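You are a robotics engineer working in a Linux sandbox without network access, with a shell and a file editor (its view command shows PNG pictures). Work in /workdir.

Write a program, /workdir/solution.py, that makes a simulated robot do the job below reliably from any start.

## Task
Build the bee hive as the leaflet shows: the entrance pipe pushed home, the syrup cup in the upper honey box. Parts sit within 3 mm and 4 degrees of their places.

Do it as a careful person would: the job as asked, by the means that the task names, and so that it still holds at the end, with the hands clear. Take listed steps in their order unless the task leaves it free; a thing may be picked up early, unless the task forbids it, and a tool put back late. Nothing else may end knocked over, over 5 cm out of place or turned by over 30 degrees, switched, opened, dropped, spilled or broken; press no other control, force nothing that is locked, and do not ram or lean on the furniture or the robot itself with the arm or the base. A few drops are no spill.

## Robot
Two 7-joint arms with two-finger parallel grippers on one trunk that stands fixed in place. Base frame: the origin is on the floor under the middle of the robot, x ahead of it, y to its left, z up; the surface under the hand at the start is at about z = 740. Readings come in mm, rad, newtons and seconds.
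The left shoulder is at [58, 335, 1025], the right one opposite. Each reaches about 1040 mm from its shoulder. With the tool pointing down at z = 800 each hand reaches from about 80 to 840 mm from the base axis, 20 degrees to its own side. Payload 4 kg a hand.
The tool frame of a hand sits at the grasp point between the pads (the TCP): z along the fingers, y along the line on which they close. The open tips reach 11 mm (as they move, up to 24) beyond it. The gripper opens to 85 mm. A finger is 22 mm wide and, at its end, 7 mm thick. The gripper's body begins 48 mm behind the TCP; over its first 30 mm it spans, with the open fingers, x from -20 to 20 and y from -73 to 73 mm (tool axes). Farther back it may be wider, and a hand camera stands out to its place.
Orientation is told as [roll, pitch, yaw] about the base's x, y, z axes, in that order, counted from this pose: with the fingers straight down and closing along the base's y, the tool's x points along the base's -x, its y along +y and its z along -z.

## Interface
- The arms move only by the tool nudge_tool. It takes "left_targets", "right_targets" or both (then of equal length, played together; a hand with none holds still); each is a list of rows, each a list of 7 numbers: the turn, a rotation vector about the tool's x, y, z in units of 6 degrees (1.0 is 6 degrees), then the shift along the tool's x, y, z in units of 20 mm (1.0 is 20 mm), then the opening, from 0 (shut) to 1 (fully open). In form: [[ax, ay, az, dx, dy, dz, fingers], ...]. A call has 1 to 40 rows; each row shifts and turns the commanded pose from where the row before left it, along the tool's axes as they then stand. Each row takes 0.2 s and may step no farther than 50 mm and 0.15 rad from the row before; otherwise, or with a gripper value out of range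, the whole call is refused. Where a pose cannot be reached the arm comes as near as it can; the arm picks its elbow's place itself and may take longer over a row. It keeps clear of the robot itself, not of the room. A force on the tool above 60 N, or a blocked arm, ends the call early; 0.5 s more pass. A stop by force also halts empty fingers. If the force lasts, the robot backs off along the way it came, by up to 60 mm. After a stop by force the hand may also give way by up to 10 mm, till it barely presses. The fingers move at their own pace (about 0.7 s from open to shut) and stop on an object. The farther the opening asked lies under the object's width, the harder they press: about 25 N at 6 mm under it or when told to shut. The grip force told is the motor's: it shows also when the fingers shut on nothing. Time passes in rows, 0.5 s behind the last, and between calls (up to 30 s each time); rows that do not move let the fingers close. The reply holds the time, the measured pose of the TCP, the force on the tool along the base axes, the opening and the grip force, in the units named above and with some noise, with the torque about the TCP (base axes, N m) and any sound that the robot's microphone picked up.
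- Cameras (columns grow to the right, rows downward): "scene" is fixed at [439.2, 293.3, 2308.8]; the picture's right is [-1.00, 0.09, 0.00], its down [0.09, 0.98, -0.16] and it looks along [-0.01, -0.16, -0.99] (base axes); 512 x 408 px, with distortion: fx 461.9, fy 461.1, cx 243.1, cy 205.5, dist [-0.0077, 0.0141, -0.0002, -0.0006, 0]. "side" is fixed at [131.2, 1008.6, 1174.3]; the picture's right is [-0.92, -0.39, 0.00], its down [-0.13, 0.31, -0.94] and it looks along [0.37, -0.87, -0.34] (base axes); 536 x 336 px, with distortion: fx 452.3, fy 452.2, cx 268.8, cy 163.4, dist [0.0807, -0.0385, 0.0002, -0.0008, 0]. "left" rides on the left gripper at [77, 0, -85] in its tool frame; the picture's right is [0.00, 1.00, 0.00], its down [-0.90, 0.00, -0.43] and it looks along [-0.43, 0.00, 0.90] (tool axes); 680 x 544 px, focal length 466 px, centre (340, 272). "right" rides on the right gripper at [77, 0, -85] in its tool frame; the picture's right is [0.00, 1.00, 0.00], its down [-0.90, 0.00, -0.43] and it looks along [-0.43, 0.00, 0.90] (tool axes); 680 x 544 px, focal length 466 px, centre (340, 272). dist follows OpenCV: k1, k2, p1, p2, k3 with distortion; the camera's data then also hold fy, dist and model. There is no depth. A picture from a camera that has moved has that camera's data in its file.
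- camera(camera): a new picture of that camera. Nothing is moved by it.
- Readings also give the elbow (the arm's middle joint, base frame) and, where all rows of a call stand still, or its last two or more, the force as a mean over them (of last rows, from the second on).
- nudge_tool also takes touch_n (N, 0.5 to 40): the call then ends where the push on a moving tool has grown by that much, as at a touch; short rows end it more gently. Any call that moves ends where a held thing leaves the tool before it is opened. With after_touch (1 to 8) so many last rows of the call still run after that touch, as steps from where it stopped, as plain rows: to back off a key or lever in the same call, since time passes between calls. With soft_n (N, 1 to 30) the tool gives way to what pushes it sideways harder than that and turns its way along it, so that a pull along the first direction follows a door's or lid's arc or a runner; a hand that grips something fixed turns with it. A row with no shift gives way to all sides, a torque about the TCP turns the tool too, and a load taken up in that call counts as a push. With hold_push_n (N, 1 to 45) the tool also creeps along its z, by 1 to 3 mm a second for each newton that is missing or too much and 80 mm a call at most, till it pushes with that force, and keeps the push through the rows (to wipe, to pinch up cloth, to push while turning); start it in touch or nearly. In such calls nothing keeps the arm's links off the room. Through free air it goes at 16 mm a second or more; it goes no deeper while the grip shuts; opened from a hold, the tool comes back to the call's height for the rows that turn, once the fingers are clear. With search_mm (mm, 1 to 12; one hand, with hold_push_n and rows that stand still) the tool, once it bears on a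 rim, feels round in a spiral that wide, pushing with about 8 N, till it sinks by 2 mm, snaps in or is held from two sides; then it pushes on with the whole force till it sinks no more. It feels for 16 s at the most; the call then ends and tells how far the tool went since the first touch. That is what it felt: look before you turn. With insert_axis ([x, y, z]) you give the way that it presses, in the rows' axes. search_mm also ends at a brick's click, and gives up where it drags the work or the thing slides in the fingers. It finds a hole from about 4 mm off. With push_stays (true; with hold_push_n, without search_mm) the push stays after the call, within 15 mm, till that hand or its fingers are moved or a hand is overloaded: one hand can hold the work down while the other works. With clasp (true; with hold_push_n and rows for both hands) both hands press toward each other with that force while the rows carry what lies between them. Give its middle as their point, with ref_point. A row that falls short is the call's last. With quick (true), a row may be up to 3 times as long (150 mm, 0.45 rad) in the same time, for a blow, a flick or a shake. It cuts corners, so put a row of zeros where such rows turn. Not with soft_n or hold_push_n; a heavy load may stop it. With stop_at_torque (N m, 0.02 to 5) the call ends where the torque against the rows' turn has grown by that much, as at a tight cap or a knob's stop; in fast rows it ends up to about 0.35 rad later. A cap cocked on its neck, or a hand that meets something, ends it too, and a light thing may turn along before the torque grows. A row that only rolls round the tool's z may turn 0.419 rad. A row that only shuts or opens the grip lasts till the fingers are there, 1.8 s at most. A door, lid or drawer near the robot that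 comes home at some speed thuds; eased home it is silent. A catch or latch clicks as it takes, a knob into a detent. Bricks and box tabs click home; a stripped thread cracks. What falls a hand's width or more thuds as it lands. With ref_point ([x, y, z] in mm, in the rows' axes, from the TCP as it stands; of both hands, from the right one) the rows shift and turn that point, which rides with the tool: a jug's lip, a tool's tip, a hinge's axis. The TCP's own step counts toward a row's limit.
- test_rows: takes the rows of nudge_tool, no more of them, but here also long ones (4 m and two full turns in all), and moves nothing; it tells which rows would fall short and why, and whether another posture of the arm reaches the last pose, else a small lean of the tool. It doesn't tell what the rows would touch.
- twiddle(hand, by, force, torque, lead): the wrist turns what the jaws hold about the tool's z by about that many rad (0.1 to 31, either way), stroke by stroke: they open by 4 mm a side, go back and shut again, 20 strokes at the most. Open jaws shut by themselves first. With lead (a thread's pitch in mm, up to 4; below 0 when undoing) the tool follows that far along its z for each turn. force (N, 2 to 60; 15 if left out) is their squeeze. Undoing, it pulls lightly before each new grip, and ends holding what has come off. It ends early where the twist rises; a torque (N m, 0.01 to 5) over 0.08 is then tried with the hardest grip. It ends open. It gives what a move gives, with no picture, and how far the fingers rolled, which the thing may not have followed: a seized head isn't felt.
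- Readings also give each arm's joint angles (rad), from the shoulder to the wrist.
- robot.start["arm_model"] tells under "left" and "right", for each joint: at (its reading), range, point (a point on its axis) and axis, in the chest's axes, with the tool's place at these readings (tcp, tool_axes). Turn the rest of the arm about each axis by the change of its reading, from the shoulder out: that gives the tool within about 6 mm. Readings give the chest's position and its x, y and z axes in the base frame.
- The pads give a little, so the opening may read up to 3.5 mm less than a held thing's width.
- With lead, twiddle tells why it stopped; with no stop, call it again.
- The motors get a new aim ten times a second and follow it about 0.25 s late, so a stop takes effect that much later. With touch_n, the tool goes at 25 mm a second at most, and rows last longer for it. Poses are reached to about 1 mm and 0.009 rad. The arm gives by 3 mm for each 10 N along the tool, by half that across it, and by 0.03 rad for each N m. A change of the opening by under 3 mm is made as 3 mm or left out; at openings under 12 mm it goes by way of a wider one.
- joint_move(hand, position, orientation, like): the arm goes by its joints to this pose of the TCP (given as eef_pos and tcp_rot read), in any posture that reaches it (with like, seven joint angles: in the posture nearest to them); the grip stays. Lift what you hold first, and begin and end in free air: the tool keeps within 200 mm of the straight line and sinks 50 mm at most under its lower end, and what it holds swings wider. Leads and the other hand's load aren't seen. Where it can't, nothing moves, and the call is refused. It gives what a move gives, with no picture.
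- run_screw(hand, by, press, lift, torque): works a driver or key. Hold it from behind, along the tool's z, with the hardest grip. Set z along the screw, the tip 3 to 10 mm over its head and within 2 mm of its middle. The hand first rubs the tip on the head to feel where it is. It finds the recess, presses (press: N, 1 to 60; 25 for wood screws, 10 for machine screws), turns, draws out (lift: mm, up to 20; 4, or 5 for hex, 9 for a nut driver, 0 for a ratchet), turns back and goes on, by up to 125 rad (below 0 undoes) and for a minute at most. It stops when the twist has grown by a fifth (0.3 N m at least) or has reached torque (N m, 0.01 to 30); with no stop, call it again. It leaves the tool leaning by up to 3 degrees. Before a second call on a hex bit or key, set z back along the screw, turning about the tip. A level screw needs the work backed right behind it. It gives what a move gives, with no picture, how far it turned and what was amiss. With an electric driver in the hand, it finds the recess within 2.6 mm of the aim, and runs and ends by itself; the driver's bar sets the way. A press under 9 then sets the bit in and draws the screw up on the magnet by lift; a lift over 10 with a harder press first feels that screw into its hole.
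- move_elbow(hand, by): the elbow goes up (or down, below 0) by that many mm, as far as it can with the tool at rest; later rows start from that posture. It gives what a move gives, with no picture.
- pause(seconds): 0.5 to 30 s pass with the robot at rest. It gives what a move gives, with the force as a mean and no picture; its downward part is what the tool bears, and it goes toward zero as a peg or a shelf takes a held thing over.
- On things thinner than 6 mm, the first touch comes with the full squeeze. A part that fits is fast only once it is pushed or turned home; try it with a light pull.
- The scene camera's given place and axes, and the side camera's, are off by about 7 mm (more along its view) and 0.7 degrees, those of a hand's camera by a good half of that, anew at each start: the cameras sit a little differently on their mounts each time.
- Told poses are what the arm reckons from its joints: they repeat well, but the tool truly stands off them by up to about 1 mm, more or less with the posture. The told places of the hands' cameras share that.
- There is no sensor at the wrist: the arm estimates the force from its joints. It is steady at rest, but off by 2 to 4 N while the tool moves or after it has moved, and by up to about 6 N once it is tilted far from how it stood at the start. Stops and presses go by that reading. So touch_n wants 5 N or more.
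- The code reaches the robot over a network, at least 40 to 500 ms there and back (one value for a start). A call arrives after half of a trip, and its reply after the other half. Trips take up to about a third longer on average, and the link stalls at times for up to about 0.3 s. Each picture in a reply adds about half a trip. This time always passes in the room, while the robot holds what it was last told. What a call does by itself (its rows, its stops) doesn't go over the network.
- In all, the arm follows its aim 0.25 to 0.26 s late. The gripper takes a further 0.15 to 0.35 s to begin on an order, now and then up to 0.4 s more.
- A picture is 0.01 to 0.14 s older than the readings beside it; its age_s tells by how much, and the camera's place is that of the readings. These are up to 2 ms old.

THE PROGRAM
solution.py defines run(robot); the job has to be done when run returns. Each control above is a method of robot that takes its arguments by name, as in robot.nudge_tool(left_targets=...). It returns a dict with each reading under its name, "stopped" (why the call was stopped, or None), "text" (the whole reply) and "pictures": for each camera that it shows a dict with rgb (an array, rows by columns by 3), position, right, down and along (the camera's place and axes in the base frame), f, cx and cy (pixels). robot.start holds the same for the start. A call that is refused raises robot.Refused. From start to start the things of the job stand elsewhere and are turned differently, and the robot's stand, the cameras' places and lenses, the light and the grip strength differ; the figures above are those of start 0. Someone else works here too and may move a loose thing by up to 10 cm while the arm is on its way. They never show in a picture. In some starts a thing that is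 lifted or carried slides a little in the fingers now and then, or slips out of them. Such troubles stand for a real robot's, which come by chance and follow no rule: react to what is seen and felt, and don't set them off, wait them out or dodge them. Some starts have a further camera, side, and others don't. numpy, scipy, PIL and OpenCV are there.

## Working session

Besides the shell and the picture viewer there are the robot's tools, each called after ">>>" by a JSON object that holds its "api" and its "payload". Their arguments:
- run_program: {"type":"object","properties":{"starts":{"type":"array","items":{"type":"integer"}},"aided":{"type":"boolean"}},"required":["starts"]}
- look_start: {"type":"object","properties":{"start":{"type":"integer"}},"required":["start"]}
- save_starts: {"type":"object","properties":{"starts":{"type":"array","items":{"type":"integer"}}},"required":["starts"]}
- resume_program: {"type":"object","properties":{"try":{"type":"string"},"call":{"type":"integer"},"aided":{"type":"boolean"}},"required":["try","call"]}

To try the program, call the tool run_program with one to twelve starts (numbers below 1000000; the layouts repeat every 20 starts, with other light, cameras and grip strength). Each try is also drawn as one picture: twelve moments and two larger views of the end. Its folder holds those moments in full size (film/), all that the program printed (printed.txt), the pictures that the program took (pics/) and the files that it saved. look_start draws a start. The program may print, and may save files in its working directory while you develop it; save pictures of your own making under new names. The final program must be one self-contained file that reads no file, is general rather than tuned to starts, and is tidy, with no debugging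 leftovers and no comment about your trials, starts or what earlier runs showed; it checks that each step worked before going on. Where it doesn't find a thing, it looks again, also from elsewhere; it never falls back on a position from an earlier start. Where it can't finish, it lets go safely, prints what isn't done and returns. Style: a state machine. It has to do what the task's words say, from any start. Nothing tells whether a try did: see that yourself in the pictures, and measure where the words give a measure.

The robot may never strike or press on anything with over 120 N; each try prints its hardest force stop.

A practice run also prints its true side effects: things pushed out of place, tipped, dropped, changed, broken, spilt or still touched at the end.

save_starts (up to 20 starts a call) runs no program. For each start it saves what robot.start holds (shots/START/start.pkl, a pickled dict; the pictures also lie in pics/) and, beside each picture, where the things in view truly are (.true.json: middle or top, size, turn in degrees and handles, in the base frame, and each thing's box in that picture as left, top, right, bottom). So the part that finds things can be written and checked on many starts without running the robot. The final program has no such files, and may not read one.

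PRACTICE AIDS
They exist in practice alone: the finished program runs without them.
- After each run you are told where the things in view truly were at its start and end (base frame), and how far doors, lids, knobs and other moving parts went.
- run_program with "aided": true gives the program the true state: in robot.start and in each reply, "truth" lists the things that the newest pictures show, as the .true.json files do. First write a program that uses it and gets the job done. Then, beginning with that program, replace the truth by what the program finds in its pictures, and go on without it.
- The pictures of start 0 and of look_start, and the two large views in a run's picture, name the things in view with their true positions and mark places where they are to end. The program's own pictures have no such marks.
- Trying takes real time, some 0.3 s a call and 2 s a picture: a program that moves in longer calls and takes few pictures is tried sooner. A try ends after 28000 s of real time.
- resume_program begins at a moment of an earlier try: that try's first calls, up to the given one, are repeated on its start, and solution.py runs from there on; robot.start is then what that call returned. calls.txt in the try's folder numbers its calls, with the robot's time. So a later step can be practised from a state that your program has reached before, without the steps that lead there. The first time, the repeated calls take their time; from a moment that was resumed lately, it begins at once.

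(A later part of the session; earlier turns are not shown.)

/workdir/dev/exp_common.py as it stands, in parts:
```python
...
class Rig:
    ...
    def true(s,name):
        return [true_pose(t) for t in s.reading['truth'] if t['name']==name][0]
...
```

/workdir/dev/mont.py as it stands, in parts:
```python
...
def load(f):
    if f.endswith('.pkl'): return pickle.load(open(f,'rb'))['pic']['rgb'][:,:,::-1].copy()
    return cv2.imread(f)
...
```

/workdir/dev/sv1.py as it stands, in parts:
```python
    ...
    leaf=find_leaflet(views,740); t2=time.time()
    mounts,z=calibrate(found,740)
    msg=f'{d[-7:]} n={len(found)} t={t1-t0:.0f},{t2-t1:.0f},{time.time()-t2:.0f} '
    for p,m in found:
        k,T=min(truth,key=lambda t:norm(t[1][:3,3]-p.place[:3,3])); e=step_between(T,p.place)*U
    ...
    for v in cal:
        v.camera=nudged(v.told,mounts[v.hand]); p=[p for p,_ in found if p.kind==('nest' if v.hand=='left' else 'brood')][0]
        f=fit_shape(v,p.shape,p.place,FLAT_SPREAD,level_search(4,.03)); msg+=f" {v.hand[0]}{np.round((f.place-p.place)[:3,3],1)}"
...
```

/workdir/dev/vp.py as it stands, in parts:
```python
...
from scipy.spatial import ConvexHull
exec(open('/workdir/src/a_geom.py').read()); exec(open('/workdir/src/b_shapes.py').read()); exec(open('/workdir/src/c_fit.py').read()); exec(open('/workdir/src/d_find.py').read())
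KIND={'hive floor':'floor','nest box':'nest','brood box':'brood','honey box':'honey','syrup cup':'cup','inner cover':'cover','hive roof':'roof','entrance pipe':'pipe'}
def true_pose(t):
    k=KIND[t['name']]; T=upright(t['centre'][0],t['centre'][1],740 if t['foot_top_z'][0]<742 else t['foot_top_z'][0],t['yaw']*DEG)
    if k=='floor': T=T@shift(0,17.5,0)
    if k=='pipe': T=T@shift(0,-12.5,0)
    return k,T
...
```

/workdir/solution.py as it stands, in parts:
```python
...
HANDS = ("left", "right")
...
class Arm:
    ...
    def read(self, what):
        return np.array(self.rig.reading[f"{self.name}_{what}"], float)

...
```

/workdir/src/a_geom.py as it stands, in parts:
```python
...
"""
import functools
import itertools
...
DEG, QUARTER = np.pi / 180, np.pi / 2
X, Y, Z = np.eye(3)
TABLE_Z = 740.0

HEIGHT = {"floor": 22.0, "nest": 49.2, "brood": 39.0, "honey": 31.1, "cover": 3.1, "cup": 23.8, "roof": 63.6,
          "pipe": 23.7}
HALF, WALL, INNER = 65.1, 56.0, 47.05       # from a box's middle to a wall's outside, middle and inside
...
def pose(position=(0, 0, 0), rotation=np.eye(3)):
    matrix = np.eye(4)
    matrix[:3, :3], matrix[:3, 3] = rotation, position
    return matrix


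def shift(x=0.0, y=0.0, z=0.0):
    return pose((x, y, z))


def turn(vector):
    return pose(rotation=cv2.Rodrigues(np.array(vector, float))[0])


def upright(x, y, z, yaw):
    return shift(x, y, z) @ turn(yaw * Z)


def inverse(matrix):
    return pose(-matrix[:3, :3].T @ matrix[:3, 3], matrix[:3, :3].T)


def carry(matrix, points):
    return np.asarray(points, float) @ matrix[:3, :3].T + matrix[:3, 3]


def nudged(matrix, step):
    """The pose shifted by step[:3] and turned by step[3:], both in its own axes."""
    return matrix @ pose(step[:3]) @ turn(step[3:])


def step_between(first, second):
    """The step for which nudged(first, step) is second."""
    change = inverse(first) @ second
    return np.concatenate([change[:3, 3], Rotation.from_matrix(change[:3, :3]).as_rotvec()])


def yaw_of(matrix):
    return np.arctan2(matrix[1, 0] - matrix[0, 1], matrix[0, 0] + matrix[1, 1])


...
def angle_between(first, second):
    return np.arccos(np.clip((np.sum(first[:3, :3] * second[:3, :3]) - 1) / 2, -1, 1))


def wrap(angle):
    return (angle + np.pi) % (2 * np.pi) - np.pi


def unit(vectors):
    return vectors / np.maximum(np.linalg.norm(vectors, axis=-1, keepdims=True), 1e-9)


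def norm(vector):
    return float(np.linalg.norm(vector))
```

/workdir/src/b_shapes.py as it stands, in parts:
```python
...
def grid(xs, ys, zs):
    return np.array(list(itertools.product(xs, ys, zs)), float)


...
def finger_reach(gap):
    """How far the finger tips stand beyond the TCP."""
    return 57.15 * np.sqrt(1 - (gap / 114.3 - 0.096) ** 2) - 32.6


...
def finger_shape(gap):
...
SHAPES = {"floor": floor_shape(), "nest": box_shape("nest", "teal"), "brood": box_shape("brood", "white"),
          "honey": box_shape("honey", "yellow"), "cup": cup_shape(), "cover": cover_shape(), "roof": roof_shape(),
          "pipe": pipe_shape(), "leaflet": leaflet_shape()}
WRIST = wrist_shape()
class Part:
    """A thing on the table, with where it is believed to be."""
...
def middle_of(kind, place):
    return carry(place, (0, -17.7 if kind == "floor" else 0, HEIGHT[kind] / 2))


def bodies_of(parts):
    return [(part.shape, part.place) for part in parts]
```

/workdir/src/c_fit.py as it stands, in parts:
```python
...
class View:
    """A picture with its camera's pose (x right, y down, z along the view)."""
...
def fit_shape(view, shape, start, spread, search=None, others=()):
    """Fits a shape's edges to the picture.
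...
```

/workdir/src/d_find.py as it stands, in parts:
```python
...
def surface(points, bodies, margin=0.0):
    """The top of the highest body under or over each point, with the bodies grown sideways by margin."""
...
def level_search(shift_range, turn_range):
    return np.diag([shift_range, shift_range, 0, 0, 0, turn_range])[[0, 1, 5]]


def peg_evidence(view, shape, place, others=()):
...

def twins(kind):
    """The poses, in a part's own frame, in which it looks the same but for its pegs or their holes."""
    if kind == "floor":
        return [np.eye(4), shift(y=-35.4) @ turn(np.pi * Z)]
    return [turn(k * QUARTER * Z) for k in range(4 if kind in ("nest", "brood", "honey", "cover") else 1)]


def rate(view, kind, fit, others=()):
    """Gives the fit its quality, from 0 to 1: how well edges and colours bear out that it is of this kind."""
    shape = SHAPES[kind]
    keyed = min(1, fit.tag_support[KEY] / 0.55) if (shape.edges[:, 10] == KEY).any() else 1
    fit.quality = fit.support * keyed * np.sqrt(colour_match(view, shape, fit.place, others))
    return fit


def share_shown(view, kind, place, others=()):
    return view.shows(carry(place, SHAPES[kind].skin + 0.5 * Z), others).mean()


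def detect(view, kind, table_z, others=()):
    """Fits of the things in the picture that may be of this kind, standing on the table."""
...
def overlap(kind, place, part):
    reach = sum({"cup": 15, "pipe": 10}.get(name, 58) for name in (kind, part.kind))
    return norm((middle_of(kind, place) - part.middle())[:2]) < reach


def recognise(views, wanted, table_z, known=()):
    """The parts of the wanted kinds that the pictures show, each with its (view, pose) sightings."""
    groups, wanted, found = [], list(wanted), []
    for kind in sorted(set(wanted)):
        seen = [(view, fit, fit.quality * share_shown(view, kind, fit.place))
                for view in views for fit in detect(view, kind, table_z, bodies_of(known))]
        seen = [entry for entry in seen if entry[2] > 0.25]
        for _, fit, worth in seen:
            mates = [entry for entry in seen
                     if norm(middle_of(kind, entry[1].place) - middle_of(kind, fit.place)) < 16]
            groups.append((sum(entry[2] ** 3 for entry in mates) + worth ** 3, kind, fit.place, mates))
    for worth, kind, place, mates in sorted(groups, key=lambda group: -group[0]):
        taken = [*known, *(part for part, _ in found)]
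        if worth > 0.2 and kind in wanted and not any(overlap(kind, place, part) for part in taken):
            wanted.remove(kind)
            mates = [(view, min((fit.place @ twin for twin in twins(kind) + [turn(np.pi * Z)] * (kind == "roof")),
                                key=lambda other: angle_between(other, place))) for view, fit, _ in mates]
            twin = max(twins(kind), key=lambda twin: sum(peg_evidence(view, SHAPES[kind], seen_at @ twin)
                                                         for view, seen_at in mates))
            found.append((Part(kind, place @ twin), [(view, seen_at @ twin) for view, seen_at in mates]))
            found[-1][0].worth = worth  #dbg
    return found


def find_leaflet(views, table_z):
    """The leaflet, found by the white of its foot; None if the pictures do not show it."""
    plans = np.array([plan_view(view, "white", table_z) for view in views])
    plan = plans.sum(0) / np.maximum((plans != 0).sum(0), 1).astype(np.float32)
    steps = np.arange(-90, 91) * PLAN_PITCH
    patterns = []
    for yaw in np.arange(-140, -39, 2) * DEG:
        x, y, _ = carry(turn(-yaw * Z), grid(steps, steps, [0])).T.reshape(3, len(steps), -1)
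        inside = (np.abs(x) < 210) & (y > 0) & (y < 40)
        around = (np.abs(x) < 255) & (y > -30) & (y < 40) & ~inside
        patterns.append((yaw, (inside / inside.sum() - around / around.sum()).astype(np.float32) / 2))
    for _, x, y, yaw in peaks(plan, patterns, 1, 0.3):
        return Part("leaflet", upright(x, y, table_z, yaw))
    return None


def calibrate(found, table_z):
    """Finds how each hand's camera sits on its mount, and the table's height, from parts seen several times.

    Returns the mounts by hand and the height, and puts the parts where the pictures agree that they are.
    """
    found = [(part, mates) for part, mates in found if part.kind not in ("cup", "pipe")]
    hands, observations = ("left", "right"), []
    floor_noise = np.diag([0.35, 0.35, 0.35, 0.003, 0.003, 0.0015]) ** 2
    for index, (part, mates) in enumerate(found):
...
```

```bash
cd /workdir && python3 - <<'EOF'
s=open('src/d_find.py').read()
a=s.index('def recognise('); b=s.index('def find_leaflet(')
s=s[:a]+'''def recognise(views, wanted, table_z, known=()):
    """The parts of the wanted kinds that stand on the table in the pictures, beside those already known."""
    groups, wanted, found = [], list(wanted), []
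    for kind in sorted(set(wanted)):
        seen = [(view, fit.place, fit.quality * share_shown(view, kind, fit.place))
                for view in views for fit in detect(view, kind, table_z, bodies_of(known))]
        seen = [entry for entry in seen if entry[2] > 0.25]
        for _, place, worth in seen:
            mates = [entry for entry in seen if norm(middle_of(kind, entry[1]) - middle_of(kind, place)) < 16]
            groups.append((sum(entry[2] ** 3 for entry in mates) + worth ** 3, kind, place, mates))
    for worth, kind, place, mates in sorted(groups, key=lambda group: -group[0]):
        if worth > 0.2 and kind in wanted and not any(overlap(kind, place, part) for part in [*known, *found]):
            def evidence(guess):
                return sum(peg_evidence(view, SHAPES[kind], min(twins(kind, seen_at),
                                                                key=lambda twin: angle_between(twin, guess)))
                           for view, seen_at, _ in mates)
            wanted.remove(kind)
            found.append(Part(kind, max(twins(kind, place), key=evidence)))
            found[-1].worth = worth  #dbg
    return found


'''+s[b:]
a=s.index('def twins('); b=s.index('def rate(')
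s=s[:a]+'''def twins(kind, place):
    """The poses in which a part looks as it does at place, but for its pegs or their holes."""
    if kind == "floor":
        return [place, place @ shift(y=-35.4) @ turn(np.pi * Z)]
    return [place @ turn(k * QUARTER * Z) for k in range(4 if kind in (*BOXES, "cover") else 1)]


'''+s[b:]
a=s.index('def calibrate(')
s=s[:a]+'''def calibrate(parts, views, table_z):
    """Finds how each hand's camera sits on its mount, and the table's height, from parts seen several times.

    Returns the mounts by hand and the height, and moves parts and cameras to where the pictures agree.
    """
    large = [part for part in parts if part.kind not in ("cup", "pipe")]
    sightings, least_noise = [], np.diag([0.35, 0.35, 0.35, 0.003, 0.003, 0.0015]) ** 2
    for (index, part), view in itertools.product(enumerate(large), views):
        if share_shown(view, part.kind, part.place) > 0.6:
            fit = fit_shape(view, part.shape, part.place, np.array([8, 8, 8, 0.05, 0.05, 0.1]),
                            level_search(10, 2 * DEG), bodies_of(other for other in parts if other is not part))
            if fit.support > 0.6:
                weight = np.linalg.inv(np.linalg.inv(fit.information + 1e-3 * np.eye(6)) + least_noise)
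                sightings.append((index, HANDS.index(view.hand), view.told, inverse(view.camera) @ fit.place,
                                  np.linalg.cholesky(weight).T))
    scales = np.array([3, 3, 6, 0.006, 0.006, 0.006, 0.7, 0.7, 0.7] * 2 + [3] + [10, 10, 0.05] * len(large))

    def unpack(values):
        """Each hand's mount and the offset of its reckoning, the table's height, and the parts' poses."""
        values = values * scales
        places = [upright(part.place[0, 3] + x, part.place[1, 3] + y, table_z + values[18], yaw_of(part.place) + yaw)
                  for part, (x, y, yaw) in zip(large, values[19:].reshape(-1, 3))]
        return *np.hsplit(values[:18].reshape(2, 9), [6]), table_z + values[18], places

    def misses(values):
        mounts, offsets, _, places = unpack(values)
        rows = [root @ step_between(pose(offsets[hand]) @ nudged(told, mounts[hand]) @ seen, places[index])
                for index, hand, told, seen, root in sightings]
        return np.concatenate([values] + [row * (1 + row @ row / 6) ** -0.3 for row in rows])

    result = optimize.least_squares(misses, np.zeros(len(scales)), max_nfev=25)
    mounts, _, height, places = unpack(result.x)
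    for part, place in zip(large, places):
        part.place = place
    for view in views:
        view.camera = nudged(view.told, mounts[HANDS.index(view.hand)])
    print("   cal", len(sightings), "rms", np.sqrt(np.mean(result.fun ** 2)).round(2), "z", round(height, 2), np.round(mounts * [1, 1, 1, 57.3, 57.3, 57.3], 2).tolist())  #dbg
    return mounts, height


'''
open('src/d_find.py','w').write(s)
s=open('src/a_geom.py').read()
s=s.replace('TABLE_Z = 740.0\n','TABLE_Z = 740.0\nHANDS = ("left", "right")\nBOXES = ("nest", "brood", "honey")\n')
open('src/a_geom.py','w').write(s)
s=open('dev/sv1.py').read()
s=s.replace("mounts,z=calibrate(found,740)","mounts,z=calibrate(found,views,740); mounts,z=calibrate(found,views,z); mounts=dict(zip(HANDS,mounts))").replace("for p,m in found:","for p in found:").replace("for p,_ in found","for p in found")
open('dev/sv1.py','w').write(s)
EOF
cat > src/e_arm.py <<'EOF'
# ---------------------------------------------------------------- arms

DOWN = turn(np.pi * Y)
OPEN = 85.0
UPPER_ARM, FOREARM, WRIST_TO_TCP = 420.8, 314.3, 309.5
CAMERA_AT, SIGHT = np.array([77.0, 0, -85.0]), np.array([-np.sin(16 * DEG), 0, np.cos(16 * DEG)])


class Setback(Exception):
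    """A step did not go as planned."""


def tool_pose(position, heading, lean=0.0):
    """A tool that points down with its camera toward heading, its wrist leaning away from the camera."""
    return upright(*position, heading + np.pi) @ turn(lean * Y) @ DOWN


def viewing_pose(target, distance, heading, lean):
    """A tool pose that has the target in the part of the picture that the fingers leave free."""
    return tool_pose(target, heading, lean) @ shift(*-(CAMERA_AT + distance * SIGHT))


def raised(matrix, height):
    return shift(z=height) @ matrix


def split(tool):
    """The tool's orientation as the camera's heading and a swing out of the vertical."""
    level = tool @ inverse(DOWN)
    heading = yaw_of(level) + np.pi
    return heading, Rotation.from_matrix((turn((np.pi - heading) * Z) @ level)[:3, :3]).as_rotvec()


def between(start, end, pitch=40.0, long_way=False):
    """Tool poses from start (left out) to end, along a straight line."""
    (heading, swing), (end_heading, end_swing) = split(start), split(end)
    roll = wrap(end_heading - heading)
    roll -= 2 * np.pi * np.sign(roll) * long_way
    first, last = start[:3, 3], end[:3, 3]
    count = int(np.ceil(max(norm(last - first) / pitch, (abs(roll) + norm(end_swing - swing)) / 0.13, 1)))
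    return [upright(*(first + k * (last - first)), heading + k * roll + np.pi)
            @ turn(swing + k * (end_swing - swing)) @ DOWN for k in np.arange(1, count + 1) / count]


def hand_skin(opening):
    return np.vstack([finger_shape(round(opening)).skin, WRIST.skin])


class Arm:
    """One arm with its gripper and hand camera. aim is the pose that it was last told to take."""

    def __init__(self, robot, reading, name):
        self.robot, self.reading, self.name, self.side = robot, reading, name, 1 if name == "left" else -1
        chest = pose(reading["chest position"], np.array(reading["chest axes"]).T)
        self.shoulder = carry(chest, reading["arm_model"][name]["point"][1])
        self.aim, self.opening, self.bias = self.tool(), OPEN, np.zeros(6)
        self.mount, self.table_tint = np.zeros(6), None
        self.rest = tool_pose((330, self.side * 430, TABLE_Z + 350), self.side * 20 * DEG)

    def call(self, control, **arguments):
        reply = getattr(self.robot, control)(**arguments)
        self.reading.update(reply)
        return reply

    def tool(self):
        rotation = Rotation.from_euler("xyz", self.reading[self.name + "_tcp_rot"]).as_matrix()
        return pose(self.reading[self.name + "_eef_pos"], rotation) @ DOWN

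    def gap(self):
        return float(self.reading[self.name + "_finger_gap"])

    def fingers(self):
        return finger_shape(int(np.clip(round(self.gap()), 0, OPEN))), self.tool()

    def look(self, hiders=()):
        picture = self.call("camera", camera=self.name)["pictures"][self.name]
        return View(picture, self.name, self.mount, [self.fingers(), *hiders], self.table_tint)

    def posture(self, tool):
        """The elbow, the wrist, the wrist's bend and its roll with the elbow up and a little outward."""
        wrist = tool[:3, 3] - WRIST_TO_TCP * tool[:3, 2]
        span, along = norm(wrist - self.shoulder), unit(wrist - self.shoulder)
        up = unit(Z - along[2] * along)
        out = 0.96 * up + 0.28 * self.side * unit(np.array([-along[1], along[0], 0]))
        ahead = np.clip((UPPER_ARM ** 2 - FOREARM ** 2 + span ** 2) / (2 * span), -UPPER_ARM, UPPER_ARM)
        elbow = self.shoulder + ahead * along + np.sqrt(UPPER_ARM ** 2 - ahead ** 2) * out
        forearm = unit(wrist - elbow) @ tool[:3, :3]
        return elbow, wrist, np.arccos(forearm[2]), np.arctan2(forearm[1], forearm[0])

    def strain(self, tool):
        """How near the pose brings the arm to its limits: 0 is easy, over 1 is out of reach."""
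        _, wrist, bend, roll = self.posture(tool)
        span = norm(wrist - self.shoulder)
        return max(0, (span - 640) / 80, (360 - span) / 80, (bend - 1.7) / 0.25, (0.55 - bend) / 0.3,
                   (abs(roll) - 2.2) / 0.6)

    def balls(self, tool):
        """Middles and radii of balls that cover the hand and the forearm."""
        elbow, wrist, _, _ = self.posture(tool)
        hand = carry(tool, [(0, 0, 0), (0, 35, -50), (0, -35, -50), (70, 0, -95)])
        links = np.vstack([np.linspace(carry(tool, -95 * Z), wrist, 6), np.linspace(wrist, elbow, 7)])
        return np.vstack([hand, links]), np.array([32, 40, 40, 42] + [50] * len(links))

    def distance(self, tool, other, other_tool):
        """The room between this arm and the other one."""
        (mine, my_radii), (theirs, their_radii) = self.balls(tool), other.balls(other_tool)
        return (np.linalg.norm(mine[:, None] - theirs, axis=-1) - my_radii[:, None] - their_radii).min()

    def way(self, start, end, pitch=40.0):
        """Poses from start to end, rolling the way round that keeps the wrist off its stop."""
        poses = between(start, end, pitch)
        if len(poses) > 3 and np.abs(np.unwrap([self.posture(tool)[3] for tool in [start] + poses])).max() > np.pi:
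            return between(start, end, pitch, long_way=True)
        return poses

    def route(self, start, end, skin, bodies, lowest):
        """Poses that go up, across and down, keeping the skin (tool frame) over the bodies and over lowest."""
        poses, heights = [start] + self.way(start, end, 25.0), []
        for tool in poses:
            points = carry(tool, skin)
            needed = np.maximum(surface(points, bodies, 18.0) + 20, lowest)
            heights.append(tool[2, 3] + max(0, (needed - points[:, 2]).max()))
        inner = np.array(heights)
        inner[1:-1] = ndimage.maximum_filter1d(inner, 3)[1:-1]
        steps = np.abs(np.arange(len(poses))[:, None] - np.arange(len(poses)))
        heights = np.maximum((inner - 25.0 * steps).max(1), np.minimum(np.maximum.accumulate(inner),
                                                                       np.maximum.accumulate(inner[::-1])[::-1]))
        return [raised(tool, height - tool[2, 3]) for tool, height in zip(poses, heights)] + [end]

    def play(self, poses, **options):
        """Runs through the poses and comes to rest; returns why the arm stopped early, or None."""
        poses = poses + poses[-1:]
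        for first in range(0, len(poses), 40):
            batch = poses[first:first + 40]
            rows = [[*map(float, step[3:] / (6 * DEG)), *map(float, step[:3] / 20), self.opening / OPEN]
                    for step in map(step_between, [self.aim] + batch[:-1], batch)]
            stopped = self.call("nudge_tool", **{self.name + "_targets": rows}, **options)["stopped"]
            self.aim = self.tool() if stopped or "hold_push_n" in options else batch[-1]
            if stopped:
                return stopped
        return None

    def move(self, *waypoints, pitch=40.0, **options):
        poses = [self.aim]
        for waypoint in waypoints:
            if norm(step_between(poses[-1], waypoint)) > 1e-3:
                poses += between(poses[-1], waypoint, pitch)
        return self.play(poses[1:] or poses, **options)

    def go(self, *waypoints, pitch=40.0):
        """Moves through free air and makes sure that the hand arrived."""
        for points in (waypoints, waypoints[-1:]):
            stopped = self.move(*points, pitch=pitch)
            if stopped:
                raise Setback(f"the {self.name} hand was stopped: {stopped}")
            self.bias, miss = np.zeros(6), step_between(self.tool(), self.aim)
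            if norm(miss[:3]) < 5 and norm(miss[3:]) < 0.03:
                return
            self.aim = self.tool()
        raise Setback(f"the {self.name} hand falls short of its place")

    def creep(self, goal, touch, learn=True):
        """Moves slowly, ending at a touch, and learns by how much the arm stands off its aim."""
        stopped = self.move(nudged(goal, self.bias), pitch=4.0, touch_n=touch)
        if learn and not stopped:
            self.bias = self.bias + 0.7 * step_between(self.tool(), goal)
        return stopped

    def set_fingers(self, opening):
        if opening != self.opening:
            self.opening = float(opening)
            self.play([self.aim])

    def unwind(self):
        """Goes to the place of rest by the joints, into the posture with the elbow up."""
        _, wrist, bend, roll = self.posture(self.rest)
        bearing = np.arctan2(*(wrist - self.shoulder)[1::-1])
        angles = Rotation.from_matrix((self.rest @ inverse(DOWN))[:3, :3]).as_euler("xyz")
        self.call("joint_move", hand=self.name, position=self.rest[:3, 3].tolist(), orientation=angles.tolist(),
                  like=[float(q) for q in (-self.side * bearing - 0.2, 0.3, -0.3, 1.6, 0.1, bend, -self.side * roll)])
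        self.aim = self.tool()


EOF
cat > src/f_plan.py <<'EOF'
# ---------------------------------------------------------------- choosing grips

# kind: the width between the pads, and the lowest height on the part that the finger tips may take
GRIPS = {"nest": (18.1, 25.0), "brood": (18.1, 16.0), "honey": (18.1, 8.5), "cup": (34.0, 9.0), "cover": (21.4, 5.0),
         "roof": (18.1, 48.5), "pipe": (24.0, 3.0)}
PIPE_RUN = 33.0             # from where the pipe hangs before the hole to where it is home
HOVER = 45.0
Plan = collections.namedtuple("Plan", "cost arm grip seat hold")


def opening_for(kind):
    return GRIPS[kind][0] + 16


@functools.lru_cache(maxsize=None)
def grips(kind):
    """The ways to hold a part: the tool's pose in the part's frame, and a cost."""
    width, lowest = GRIPS[kind]
    top = 20.0 if kind == "cover" else HEIGHT[kind]
    if kind in BOXES:
        spots = [(carry(turn(k * QUARTER * Z), WALL * Y)[:2], (k + flip) * QUARTER, cost)
                 for k, cost in enumerate((0, 0.15, 0.35, 0.15)) for flip in (0, 2)]
    elif kind == "roof":
        spots = [((0, 0), QUARTER, 0), ((0, 0), -QUARTER, 0)]
    elif kind == "pipe":
        spots = [((0, -2.5), -QUARTER, 0), ((0, -2.5), QUARTER, 0.3)]
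    else:
        spots = [((0, 0), heading, 0) for heading in np.arange(16) * np.pi / 8]
    result = []
    for (spot, heading, cost), lean in itertools.product(spots, np.arange(-20, 41, 10) * DEG):
        middle = (lowest + top) / 2
        to_tip = (middle - lowest - 11 * abs(np.sin(lean))) / np.cos(lean)
        grip = tool_pose((*spot, middle), heading, lean) @ shift(z=to_tip - finger_reach(width))
        result.append((grip, cost + 2.0 * lean ** 2))
    return result


def clear(points, bodies, margin):
    return (points[:, 2] > surface(points, bodies, margin) + min(margin, 4) / 2).all()


def crowding(kind, place, grip, others, table_z):
    """The cost of taking or leaving a part there from above: nothing with room to spare, endless with none."""
    points = carry(place @ grip, hand_skin(opening_for(kind)))
    if points[:, 2].min() < table_z + 1.5 or not clear(points, [(SHAPES[kind], place)], 1.0):
        return np.inf
    if not clear(points, [body for body in others if body[0] is SHAPES["leaflet"]], 12.0):
        return np.inf
    return next((cost for margin, cost in ((14.0, 0.0), (7.0, 0.3), (3.0, 1.0)) if clear(points, others, margin)),
                np.inf)


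class Planner:
    """Chooses the hand and the grip that can both take a part and set it down."""

    def __init__(self, arms, table_z, tops):
        self.arms, self.table_z, self.failed = arms, table_z, []
        self.table = ConvexHull(tops[:, :2]).equations

    def other(self, arm):
        return self.arms[arm is self.arms[0]]

    def effort(self, arm, tool):
        strain = max(arm.strain(tool), arm.strain(raised(tool, 70)))
        return strain ** 2 + max(0, -arm.side * tool[1, 3] / 400) ** 2 if strain < 1 else np.inf

    def passable(self, arm, kind, grip, start, end, others):
        skin = np.vstack([hand_skin(GRIPS[kind][0]), carry(inverse(grip), SHAPES[kind].skin)])
        route, other = arm.route(start, end, skin, others, self.table_z + 80), self.other(arm)
        return all(arm.strain(tool) < 1.15 and arm.distance(tool, other, other.rest) > 15 for tool in route)

    def holds(self, arm, tools, nest, others):
        """The cheapest (cost, grip) by which the other hand can hold the nest box while this one takes the poses."""
        holder, best = self.other(arm), (np.inf, None)
        for grip, cost in grips("nest"):
            tool = nest @ grip
            cost = cost / 4 + self.effort(holder, tool) / 2
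            if cost < best[0]:
                room = min(holder.distance(tool, arm, pose_) for pose_ in tools)
                cost += max(0, 1 - room / 60) if room > 12 else np.inf
            if cost < best[0]:
                best = min(best, (cost + crowding("nest", nest, grip, others, self.table_z), grip), key=lambda b: b[0])
        return best

    def plan(self, kind, place, seats, others, nest=None, limit=np.inf):
        """The cheapest plan to bring a part to one of the seats, or None. With nest, it slides into that box."""
        options, best = [], Plan(limit, None, None, None, None)
        for arm, (grip, cost) in itertools.product(self.arms, grips(kind)):
            cost += self.effort(arm, place @ grip) + 0.4 * sum(arm is a and grip is g for a, g in self.failed)
            if cost < limit:
                options += [(cost + self.effort(arm, seat @ grip), arm, grip, seat) for seat in seats]
        for cost, arm, grip, seat in sorted(options, key=lambda option: option[0]):
            if cost >= best.cost:
                break
            entry, hold = seat if nest is None else seat @ shift(y=-PIPE_RUN), None
            cost += crowding(kind, place, grip, others, self.table_z)
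            if cost < best.cost:
                cost += max(crowding(kind, end, grip, others, self.table_z) for end in (seat, entry))
            if cost < best.cost and nest is not None:
                if not clear(carry(entry, SHAPES[kind].skin), others, 2.0):
                    continue
                extra, hold = self.holds(arm, [seat @ grip, raised(entry @ grip, 100)], nest, others)
                cost += min(extra, 6.0)
            if cost < best.cost and self.passable(arm, kind, grip, place @ grip, entry @ grip, others):
                best = Plan(cost, arm, grip, seat, hold)
        return best if best.arm else None

    def free_places(self, kind, others, toward):
        """Poses on the table with room all round, the nearest to a point first."""
        corners = SHAPES[kind].skin[:, :2]
        low, high = corners.min(0), corners.max(0)
        footprint = grid(np.linspace(low[0], high[0], 7), np.linspace(low[1], high[1], 7), [0])
        spots = grid(np.arange(240, 840, 30), np.arange(-540, 541, 30), [self.table_z])
        used = []
        for spot in sorted(spots, key=lambda spot: norm(spot[:2] - toward)):
            if all(norm(spot - other) > 70 for other in used):
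                places = [upright(*spot, yaw) for yaw in np.arange(8) * np.pi / 4]
                places = [place for place, points in ((place, carry(place, footprint)) for place in places)
                          if (points[:, :2] @ self.table[:, :2].T + self.table[:, 2] < 0).all()
                          and np.isinf(surface(points, others, 25.0)).all()]
                if places:
                    used.append(spot)
                    yield places

    def stopover(self, kind, place, seats, others, nest=None, limit=np.inf):
        """The cheapest plan to set the part down where a second grip can take it on to its seat, or None."""
        best = None
        for places in itertools.islice(self.free_places(kind, others, (440, seats[0][1, 3] / 2)), 8):
            for spot in places[:1 if kind == "cup" else None]:
                onward = self.plan(kind, spot, seats, others, nest, limit)
                first = onward and self.plan(kind, place, places if kind == "cup" else [spot], others, None,
                                             limit - onward.cost)
                if first:
                    limit = first.cost + onward.cost
                    best = first._replace(cost=limit)
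        return best


EOF
sed -i 's/^import functools/import collections\nimport functools/' src/a_geom.py
cat > dev/pl1.py <<'EOF'
exec(open('/workdir/dev/vp.py').read()); exec(open('/workdir/src/e_arm.py').read()); exec(open('/workdir/src/f_plan.py').read())
import json,time
PITCH={'floor':22,'nest':49.7,'brood':39.7,'honey':31.7,'cover':3.1}
def layout(s):
    st=pickle.load(open(f'/workdir/shots/{s}/start.pkl','rb')); seen={}
    for f in glob.glob(f'/workdir/shots/{s}/pics/*.true.json'):
        j=json.load(open(f)); j=j if isinstance(j,list) else j.get('things',j)
        for t in j: seen[(t['name'],tuple(t['centre']))]=t
    parts=[Part(*true_pose(t)) for t in seen.values() if t['name'] in KIND]
    leaf=[Part('leaflet',upright(*t['centre'][:2],740,t['yaw']*DEG)@shift(y=-96.5)) for t in seen.values() if 'leaflet' in t['name']]
    return st,parts,leaf
def desc(p):
    h,sw=split(p.grip); return f"{p.arm.name[0]}{p.cost:.1f}/{sw[1]/DEG:.0f}"
if __name__=='__main__':
  for s in range(int(sys.argv[1]),20,2):
    st,parts,leaf=layout(s); t0=time.time()
    arms=[Arm(None,st,h) for h in HANDS]; pl=Planner(arms,740,np.vstack([carry(p.place,p.shape.skin) for p in parts]))
    built=[p for p in parts if p.kind=='floor']; top=built[0]; msg=f'{s} n={len(parts)} leaf={len(leaf)}: '
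    for kind in ("nest","pipe","brood","honey","honey","cup","cover","roof"):
        c=[p for p in parts if p.kind==kind and p not in built]
        if not c: msg+=kind+':missing '; continue
        part=c[0]; others=bodies_of(p for p in parts+leaf if p is not part); nest=top.place if kind=='pipe' else None
        seats=[top.place@shift(0,-76.1,11.5)] if kind=='pipe' else [top.place@upright(0,0,3.1,k*np.pi/8) for k in range(16)] if kind=='cup' else [top.place@upright(0,0,PITCH[top.kind],k*np.pi) for k in range(1+(kind=='roof'))]
        p=pl.plan(kind,part.place,seats,others,nest); msg+=kind+':'+(desc(p) if p else 'NONE')
        if p is None or p.cost>3:
            q=pl.stopover(kind,part.place,seats,others,nest,p.cost-1.5 if p else np.inf)
            if q: p=pl.plan(kind,q.seat,seats,others,nest); msg+=f' via{np.round(q.seat[:2,3])}{desc(q)}>{desc(p)}'
        if kind=='pipe' and p: msg+='h-' if p.hold is None else f'h{np.round(p.hold[:2,3])}'
        msg+=' '; part.place=p.seat if p else seats[0]; built.append(part)
        if kind not in('pipe','cup'): top=part
    print(msg,round(time.time()-t0),flush=True)
EOF
export OMP_NUM_THREADS=1 OPENBLAS_NUM_THREADS=1; (timeout 500 python3 dev/pl1.py 0 > /tmp/o0 2>&1 & timeout 500 python3 dev/pl1.py 1 > /tmp/o1 2>&1; wait); cat /tmp/o0 /tmp/o1 | sort -n | cut -c1-260
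```

```text
0 n=9 leaf=0: nest:l0.2/0 pipe:r3.3/40h[-0. 56.] brood:r0.1/0 honey:l0.2/0 honey:l0.0/0 cup:l0.3/0 cover:l0.0/0 roof:r0.0/0  11
1 n=9 leaf=0: nest:l0.0/0 pipe:NONE brood:r0.6/0 honey:r0.2/0 honey:l0.1/10 cup:l0.4/10 cover:l0.2/10 roof:r0.3/20  4
2 n=9 leaf=1: nest:l0.0/0 pipe:NONE brood:r0.0/0 honey:r0.0/0 honey:l0.1/-10 cup:r0.5/0 cover:l0.0/0 roof:r0.0/0  15
3 n=9 leaf=0: nest:l0.0/0 pipe:NONE via[360. 240.]r4.6/10>l3.2/40h[ 0. 56.] brood:r0.0/0 honey:l0.1/0 honey:l0.0/0 cup:l0.4/-10 cover:l0.0/0 roof:r0.1/0  9
4 n=9 leaf=0: nest:l0.2/0 pipe:NONE via[420. 150.]l3.2/0>r3.2/40h[-8. 56.] brood:r0.4/-10 honey:l0.3/10 honey:l0.2/10 cup:l0.4/10 cover:l0.1/-10 roof:r1.0/30  7
5 n=9 leaf=0: nest:l0.1/0 pipe:NONE via[450. 120.]r3.0/0>r3.0/40h[-8. 56.] brood:r0.5/20 honey:r0.2/10 honey:l1.3/10 cup:l0.4/10 cover:NONE via[540. 300.]l0.3/20>l0.1/10 roof:r0.5/-20  12
6 n=9 leaf=0: nest:l0.2/0 pipe:NONE via[450.   0.]r3.2/0>r3.2/40h[-8. 56.] brood:r0.3/10 honey:r0.2/10 honey:l0.6/20 cup:l0.4/10 cover:l0.2/10 roof:r0.3/20  7
7 n=9 leaf=0: nest:l0.1/-10 pipe:NONE via[360. 150.]r3.7/0>r3.2/40h[ 0. 56.] brood:l0.2/10 honey:l0.1/0 honey:l0.0/0 cup:l0.3/0 cover:l0.1/0 roof:r0.5/-20  10
8 n=9 leaf=0: nest:l0.2/0 pipe:NONE via[540. 150.]r3.3/10>l2.9/40h[-0. 56.] brood:r0.0/0 honey:r0.0/0 honey:r0.2/10 cup:l0.4/0 cover:l0.1/-10 roof:r0.0/0  11
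9 n=9 leaf=1: nest:l0.1/-10 pipe:NONE brood:r0.0/0 honey:r0.2/-10 honey:l0.1/-10 cup:l0.3/0 cover:l0.0/0 roof:r0.0/0  12
10 n=9 leaf=0: nest:l0.1/-10 pipe:NONE via[450.  90.]r3.5/0>r3.4/40h[-5. 56.] brood:r0.3/10 honey:r0.0/0 honey:l0.2/0 cup:l0.4/10 cover:l0.1/10 roof:NONE  11
11 n=9 leaf=1: nest:l0.0/0 pipe:NONE brood:r0.0/0 honey:r0.1/0 honey:l0.0/0 cup:l0.3/0 cover:l0.0/0 roof:r0.0/0  9
12 n=9 leaf=1: nest:l0.1/-10 pipe:NONE via[300. 210.]l4.2/10>r3.3/40h[ 0. 56.] brood:r0.1/10 honey:l0.1/0 honey:l0.0/0 cup:l0.5/-20 cover:l0.0/0 roof:r0.1/-10  7
13 n=9 leaf=0: nest:l0.1/0 pipe:NONE via[450.  90.]r3.2/0>l3.0/40h[-0. 56.] brood:r0.2/0 honey:r0.1/10 honey:l0.2/0 cup:l0.4/-10 cover:l0.0/0 roof:r0.0/0  12
14 n=9 leaf=0: nest:l0.3/0 pipe:NONE via[480. 120.]r3.6/0>r3.5/40h[-56.   0.] brood:r0.4/0 honey:r0.2/10 honey:l0.4/20 cup:l0.5/10 cover:l0.6/30 roof:r0.8/30  6
15 n=9 leaf=1: nest:l0.1/0 pipe:NONE via[ 360. -120.]l3.5/0>l3.4/40h[-0. 56.] brood:r0.0/0 honey:r0.1/-10 honey:l0.1/0 cup:l0.5/-10 cover:l0.1/10 roof:r0.0/0  8
16 n=9 leaf=0: nest:r0.6/20 pipe:NONE via[540.  30.]r8.3/0>r8.3/40h- brood:r1.7/30 honey:r0.7/20 honey:NONE via[510.  60.]l0.5/0>r0.5/20 cup:r1.5/20 cover:l0.8/30 roof:r0.6/30  6
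17 n=9 leaf=1: nest:l0.2/-10 pipe:NONE brood:r0.0/0 honey:r0.1/-10 honey:l0.1/0 cup:r0.3/0 cover:l0.0/0 roof:r0.0/0  14
18 n=9 leaf=0: nest:r0.4/0 pipe:NONE via[510.  90.]r3.3/0>l3.2/40h[ 2. 56.] brood:r0.1/10 honey:r0.1/-10 honey:l0.6/20 cup:r0.5/20 cover:l0.5/20 roof:r1.2/20  4
19 n=9 leaf=0: nest:l0.0/0 pipe:NONE via[450. 270.]r4.8/-10>r3.8/40h[ 0. 56.] brood:r0.2/0 honey:l0.1/0 honey:l0.0/0 cup:l0.3/0 cover:l0.0/0 roof:r0.1/10  10
```

```bash
cd /workdir && python3 - <<'EOF'
s=open('src/f_plan.py').read()
s=s.replace('"cost arm grip seat hold"','"cost arm take grip seat hold"')
s=s.replace('''    """The ways to hold a part: the tool's pose in the part's frame, and a cost."""''','''    """The ways to hold a part: the tool's pose in the part's frame when taking it and once held, and a cost.

    The two differ where the hand leans sideways to reach farther: the part then swings into line with the pads.
    """''')
s=s.replace("spots = [((0, -2.5), -QUARTER, 0), ((0, -2.5), QUARTER, 0.3)]","spots = [((0, y), side * QUARTER, 0.15 * (1 + side) + cost) for side in (-1, 1) for y, cost in ((-4, 0), (-11, 1))]")
s=s.replace('''        result.append((grip, cost + 2.0 * lean ** 2))
''','''        pads = shift(z=finger_reach(width) - to_tip)
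        for swing in np.array((0, -5, 5, -10, 10) if kind in ("roof", "pipe") else (0,)) * DEG:
            take = grip @ pads @ turn(swing * X) @ inverse(pads)
            result.append((take, grip, cost + 2.0 * lean ** 2 + 7.0 * abs(swing)))
''')
a=s.index('def crowding('); b=s.index('class Planner')
s=s[:a]+'''def crowding(kind, place, grip, others, table_z, beside=()):
    """The cost of taking or leaving a part there from above: nothing with room to spare, endless with none.

    The fingers are meant to come close to the part itself and to the bodies beside.
    """
    points = carry(place @ grip, hand_skin(opening_for(kind)))
    if points[:, 2].min() < table_z + 1.0 or not clear(points, [(SHAPES[kind], place), *beside], 1.5):
        return np.inf
    if not clear(points, [body for body in others if body[0] is SHAPES["leaflet"]], 12.0):
        return np.inf
    return next((cost for margin, cost in ((14.0, 0.0), (7.0, 0.3), (3.0, 1.0)) if clear(points, others, margin)),
                np.inf)


'''+s[b:]
s=s.replace("def passable(self, arm, kind, grip, start, end, others):","def passable(self, arm, kind, grip, start, end, others):")
s=s.replace('''        for grip, cost in grips("nest"):''','''        for _, grip, cost in grips("nest"):''')
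a=s.index('    def plan(self'); b=s.index('    def free_places')
s=s[:a]+'''    def plan(self, kind, place, seats, others, nest=None, limit=np.inf):
        """The cheapest plan to bring a part to one of the seats, or None. With nest, it slides into that box."""
        options, best = [], None
        apart = [body for body in others if body[1] is not nest]
        beside = [body for body in others if body[1] is nest]
        for arm, (take, grip, cost) in itertools.product(self.arms, grips(kind)):
            cost += self.effort(arm, place @ take) + 0.4 * sum(arm is a and take is t for a, t in self.failed)
            if cost < limit:
                options += [(cost + self.effort(arm, seat @ grip), arm, take, grip, seat) for seat in seats]
        for cost, arm, take, grip, seat in sorted(options, key=lambda option: option[0]):
            if cost >= limit:
                break
            entry, hold = seat if nest is None else seat @ shift(y=-PIPE_RUN), None
            cost += crowding(kind, place, take, apart, self.table_z, beside)
            if cost < limit:
                cost += max(crowding(kind, end, grip, apart, self.table_z, beside) for end in (seat, entry))
            if cost < limit and nest is not None:
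                if not clear(carry(entry, SHAPES[kind].skin), apart, 2.0):
                    continue
                extra, hold = self.holds(arm, [seat @ grip, raised(entry @ grip, 100)], nest, apart)
                cost += min(extra, 6.0)
            if cost < limit and self.passable(arm, kind, grip, place @ take, entry @ grip, others):
                limit, best = cost, Plan(cost, arm, take, grip, seat, hold)
        return best

'''+s[b:]
open('src/f_plan.py','w').write(s)
s=open('dev/pl1.py').read()
s=s.replace("{sw[1]/DEG:.0f}\"","{sw[1]/DEG:.0f}\"+('s' if p.take is not p.grip and not np.allclose(p.take,p.grip) else '')")
open('dev/pl1.py','w').write(s)
EOF
export OMP_NUM_THREADS=1 OPENBLAS_NUM_THREADS=1; (timeout 500 python3 dev/pl1.py 0 > /tmp/o0 2>&1 & timeout 500 python3 dev/pl1.py 1 > /tmp/o1 2>&1; wait); cat /tmp/o0 /tmp/o1 | sort -n | sed 's/brood.*roof/ .. roof/' | cut -c1-200
```

```text
0 n=9 leaf=0: nest:l0.2/0 pipe:r0.7/-20h[-0. 56.]  .. roof:r0.0/0  7
1 n=9 leaf=0: nest:l0.0/0 pipe:NONE via[450.  30.]r2.5/0>l2.4/10h[-8. 56.]  .. roof:r0.3/20  12
2 n=9 leaf=1: nest:l0.0/0 pipe:r0.5/-10h[ 0. 56.]  .. roof:r0.0/0  10
3 n=9 leaf=0: nest:l0.0/0 pipe:r3.1/0sh[56.  5.]  .. roof:r0.1/0  13
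4 n=9 leaf=0: nest:l0.2/0 pipe:r1.4/0h[-5. 56.]  .. roof:r1.0/30  5
5 n=9 leaf=0: nest:l0.1/0 pipe:r0.6/-20h[-5. 56.]  .. roof:r0.5/-20  7
6 n=9 leaf=0: nest:l0.2/0 pipe:r0.6/-20h[-5. 56.]  .. roof:r0.3/20  3
7 n=9 leaf=0: nest:l0.1/-10 pipe:r1.4/-10h[ 0. 56.]  .. roof:r0.5/-20  7
8 n=9 leaf=0: nest:l0.2/0 pipe:r0.8/0h[ 8. 56.]  .. roof:r0.0/0  5
9 n=9 leaf=1: nest:l0.1/-10 pipe:r2.3/-10sh[-0. 56.]  .. roof:r0.0/0  7
10 n=9 leaf=0: nest:l0.1/-10 pipe:r0.5/-20h[-2. 56.]  .. roof:r1.5/10s  5
11 n=9 leaf=1: nest:l0.0/0 pipe:r6.6/0 via[540.   0.]r1.4/-10>l1.3/0h[-11.  56.]  .. roof:r0.0/0  13
12 n=9 leaf=1: nest:l0.1/-10 pipe:l1.6/0h[ 2. 56.]  .. roof:r0.1/-10  3
13 n=9 leaf=0: nest:l0.1/0 pipe:r1.0/0h[ 8. 56.]  .. roof:r0.0/0  6
14 n=9 leaf=0: nest:l0.3/0 pipe:l2.4/30h[ 8. 56.]  .. roof:r0.8/30  3
15 n=9 leaf=1: nest:l0.1/0 pipe:r0.8/0h[-2. 56.]  .. roof:r0.0/0  2
16 n=9 leaf=0: nest:r0.6/20 pipe:r6.4/-10 via[480. -30.]r2.3/0>l2.3/-20h[56. -2.]  .. roof:r0.6/30  27
17 n=9 leaf=1: nest:l0.2/-10 pipe:l1.1/0h[-2. 56.]  .. roof:r0.0/0  12
18 n=9 leaf=0: nest:r0.4/0 pipe:NONE via[510.  90.]r1.2/10>l1.1/-20h[ 2. 56.]  .. roof:r1.2/20  6
19 n=9 leaf=0: nest:l0.0/0 pipe:r0.4/-20h[ 0. 56.]  .. roof:r0.1/10  7
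```

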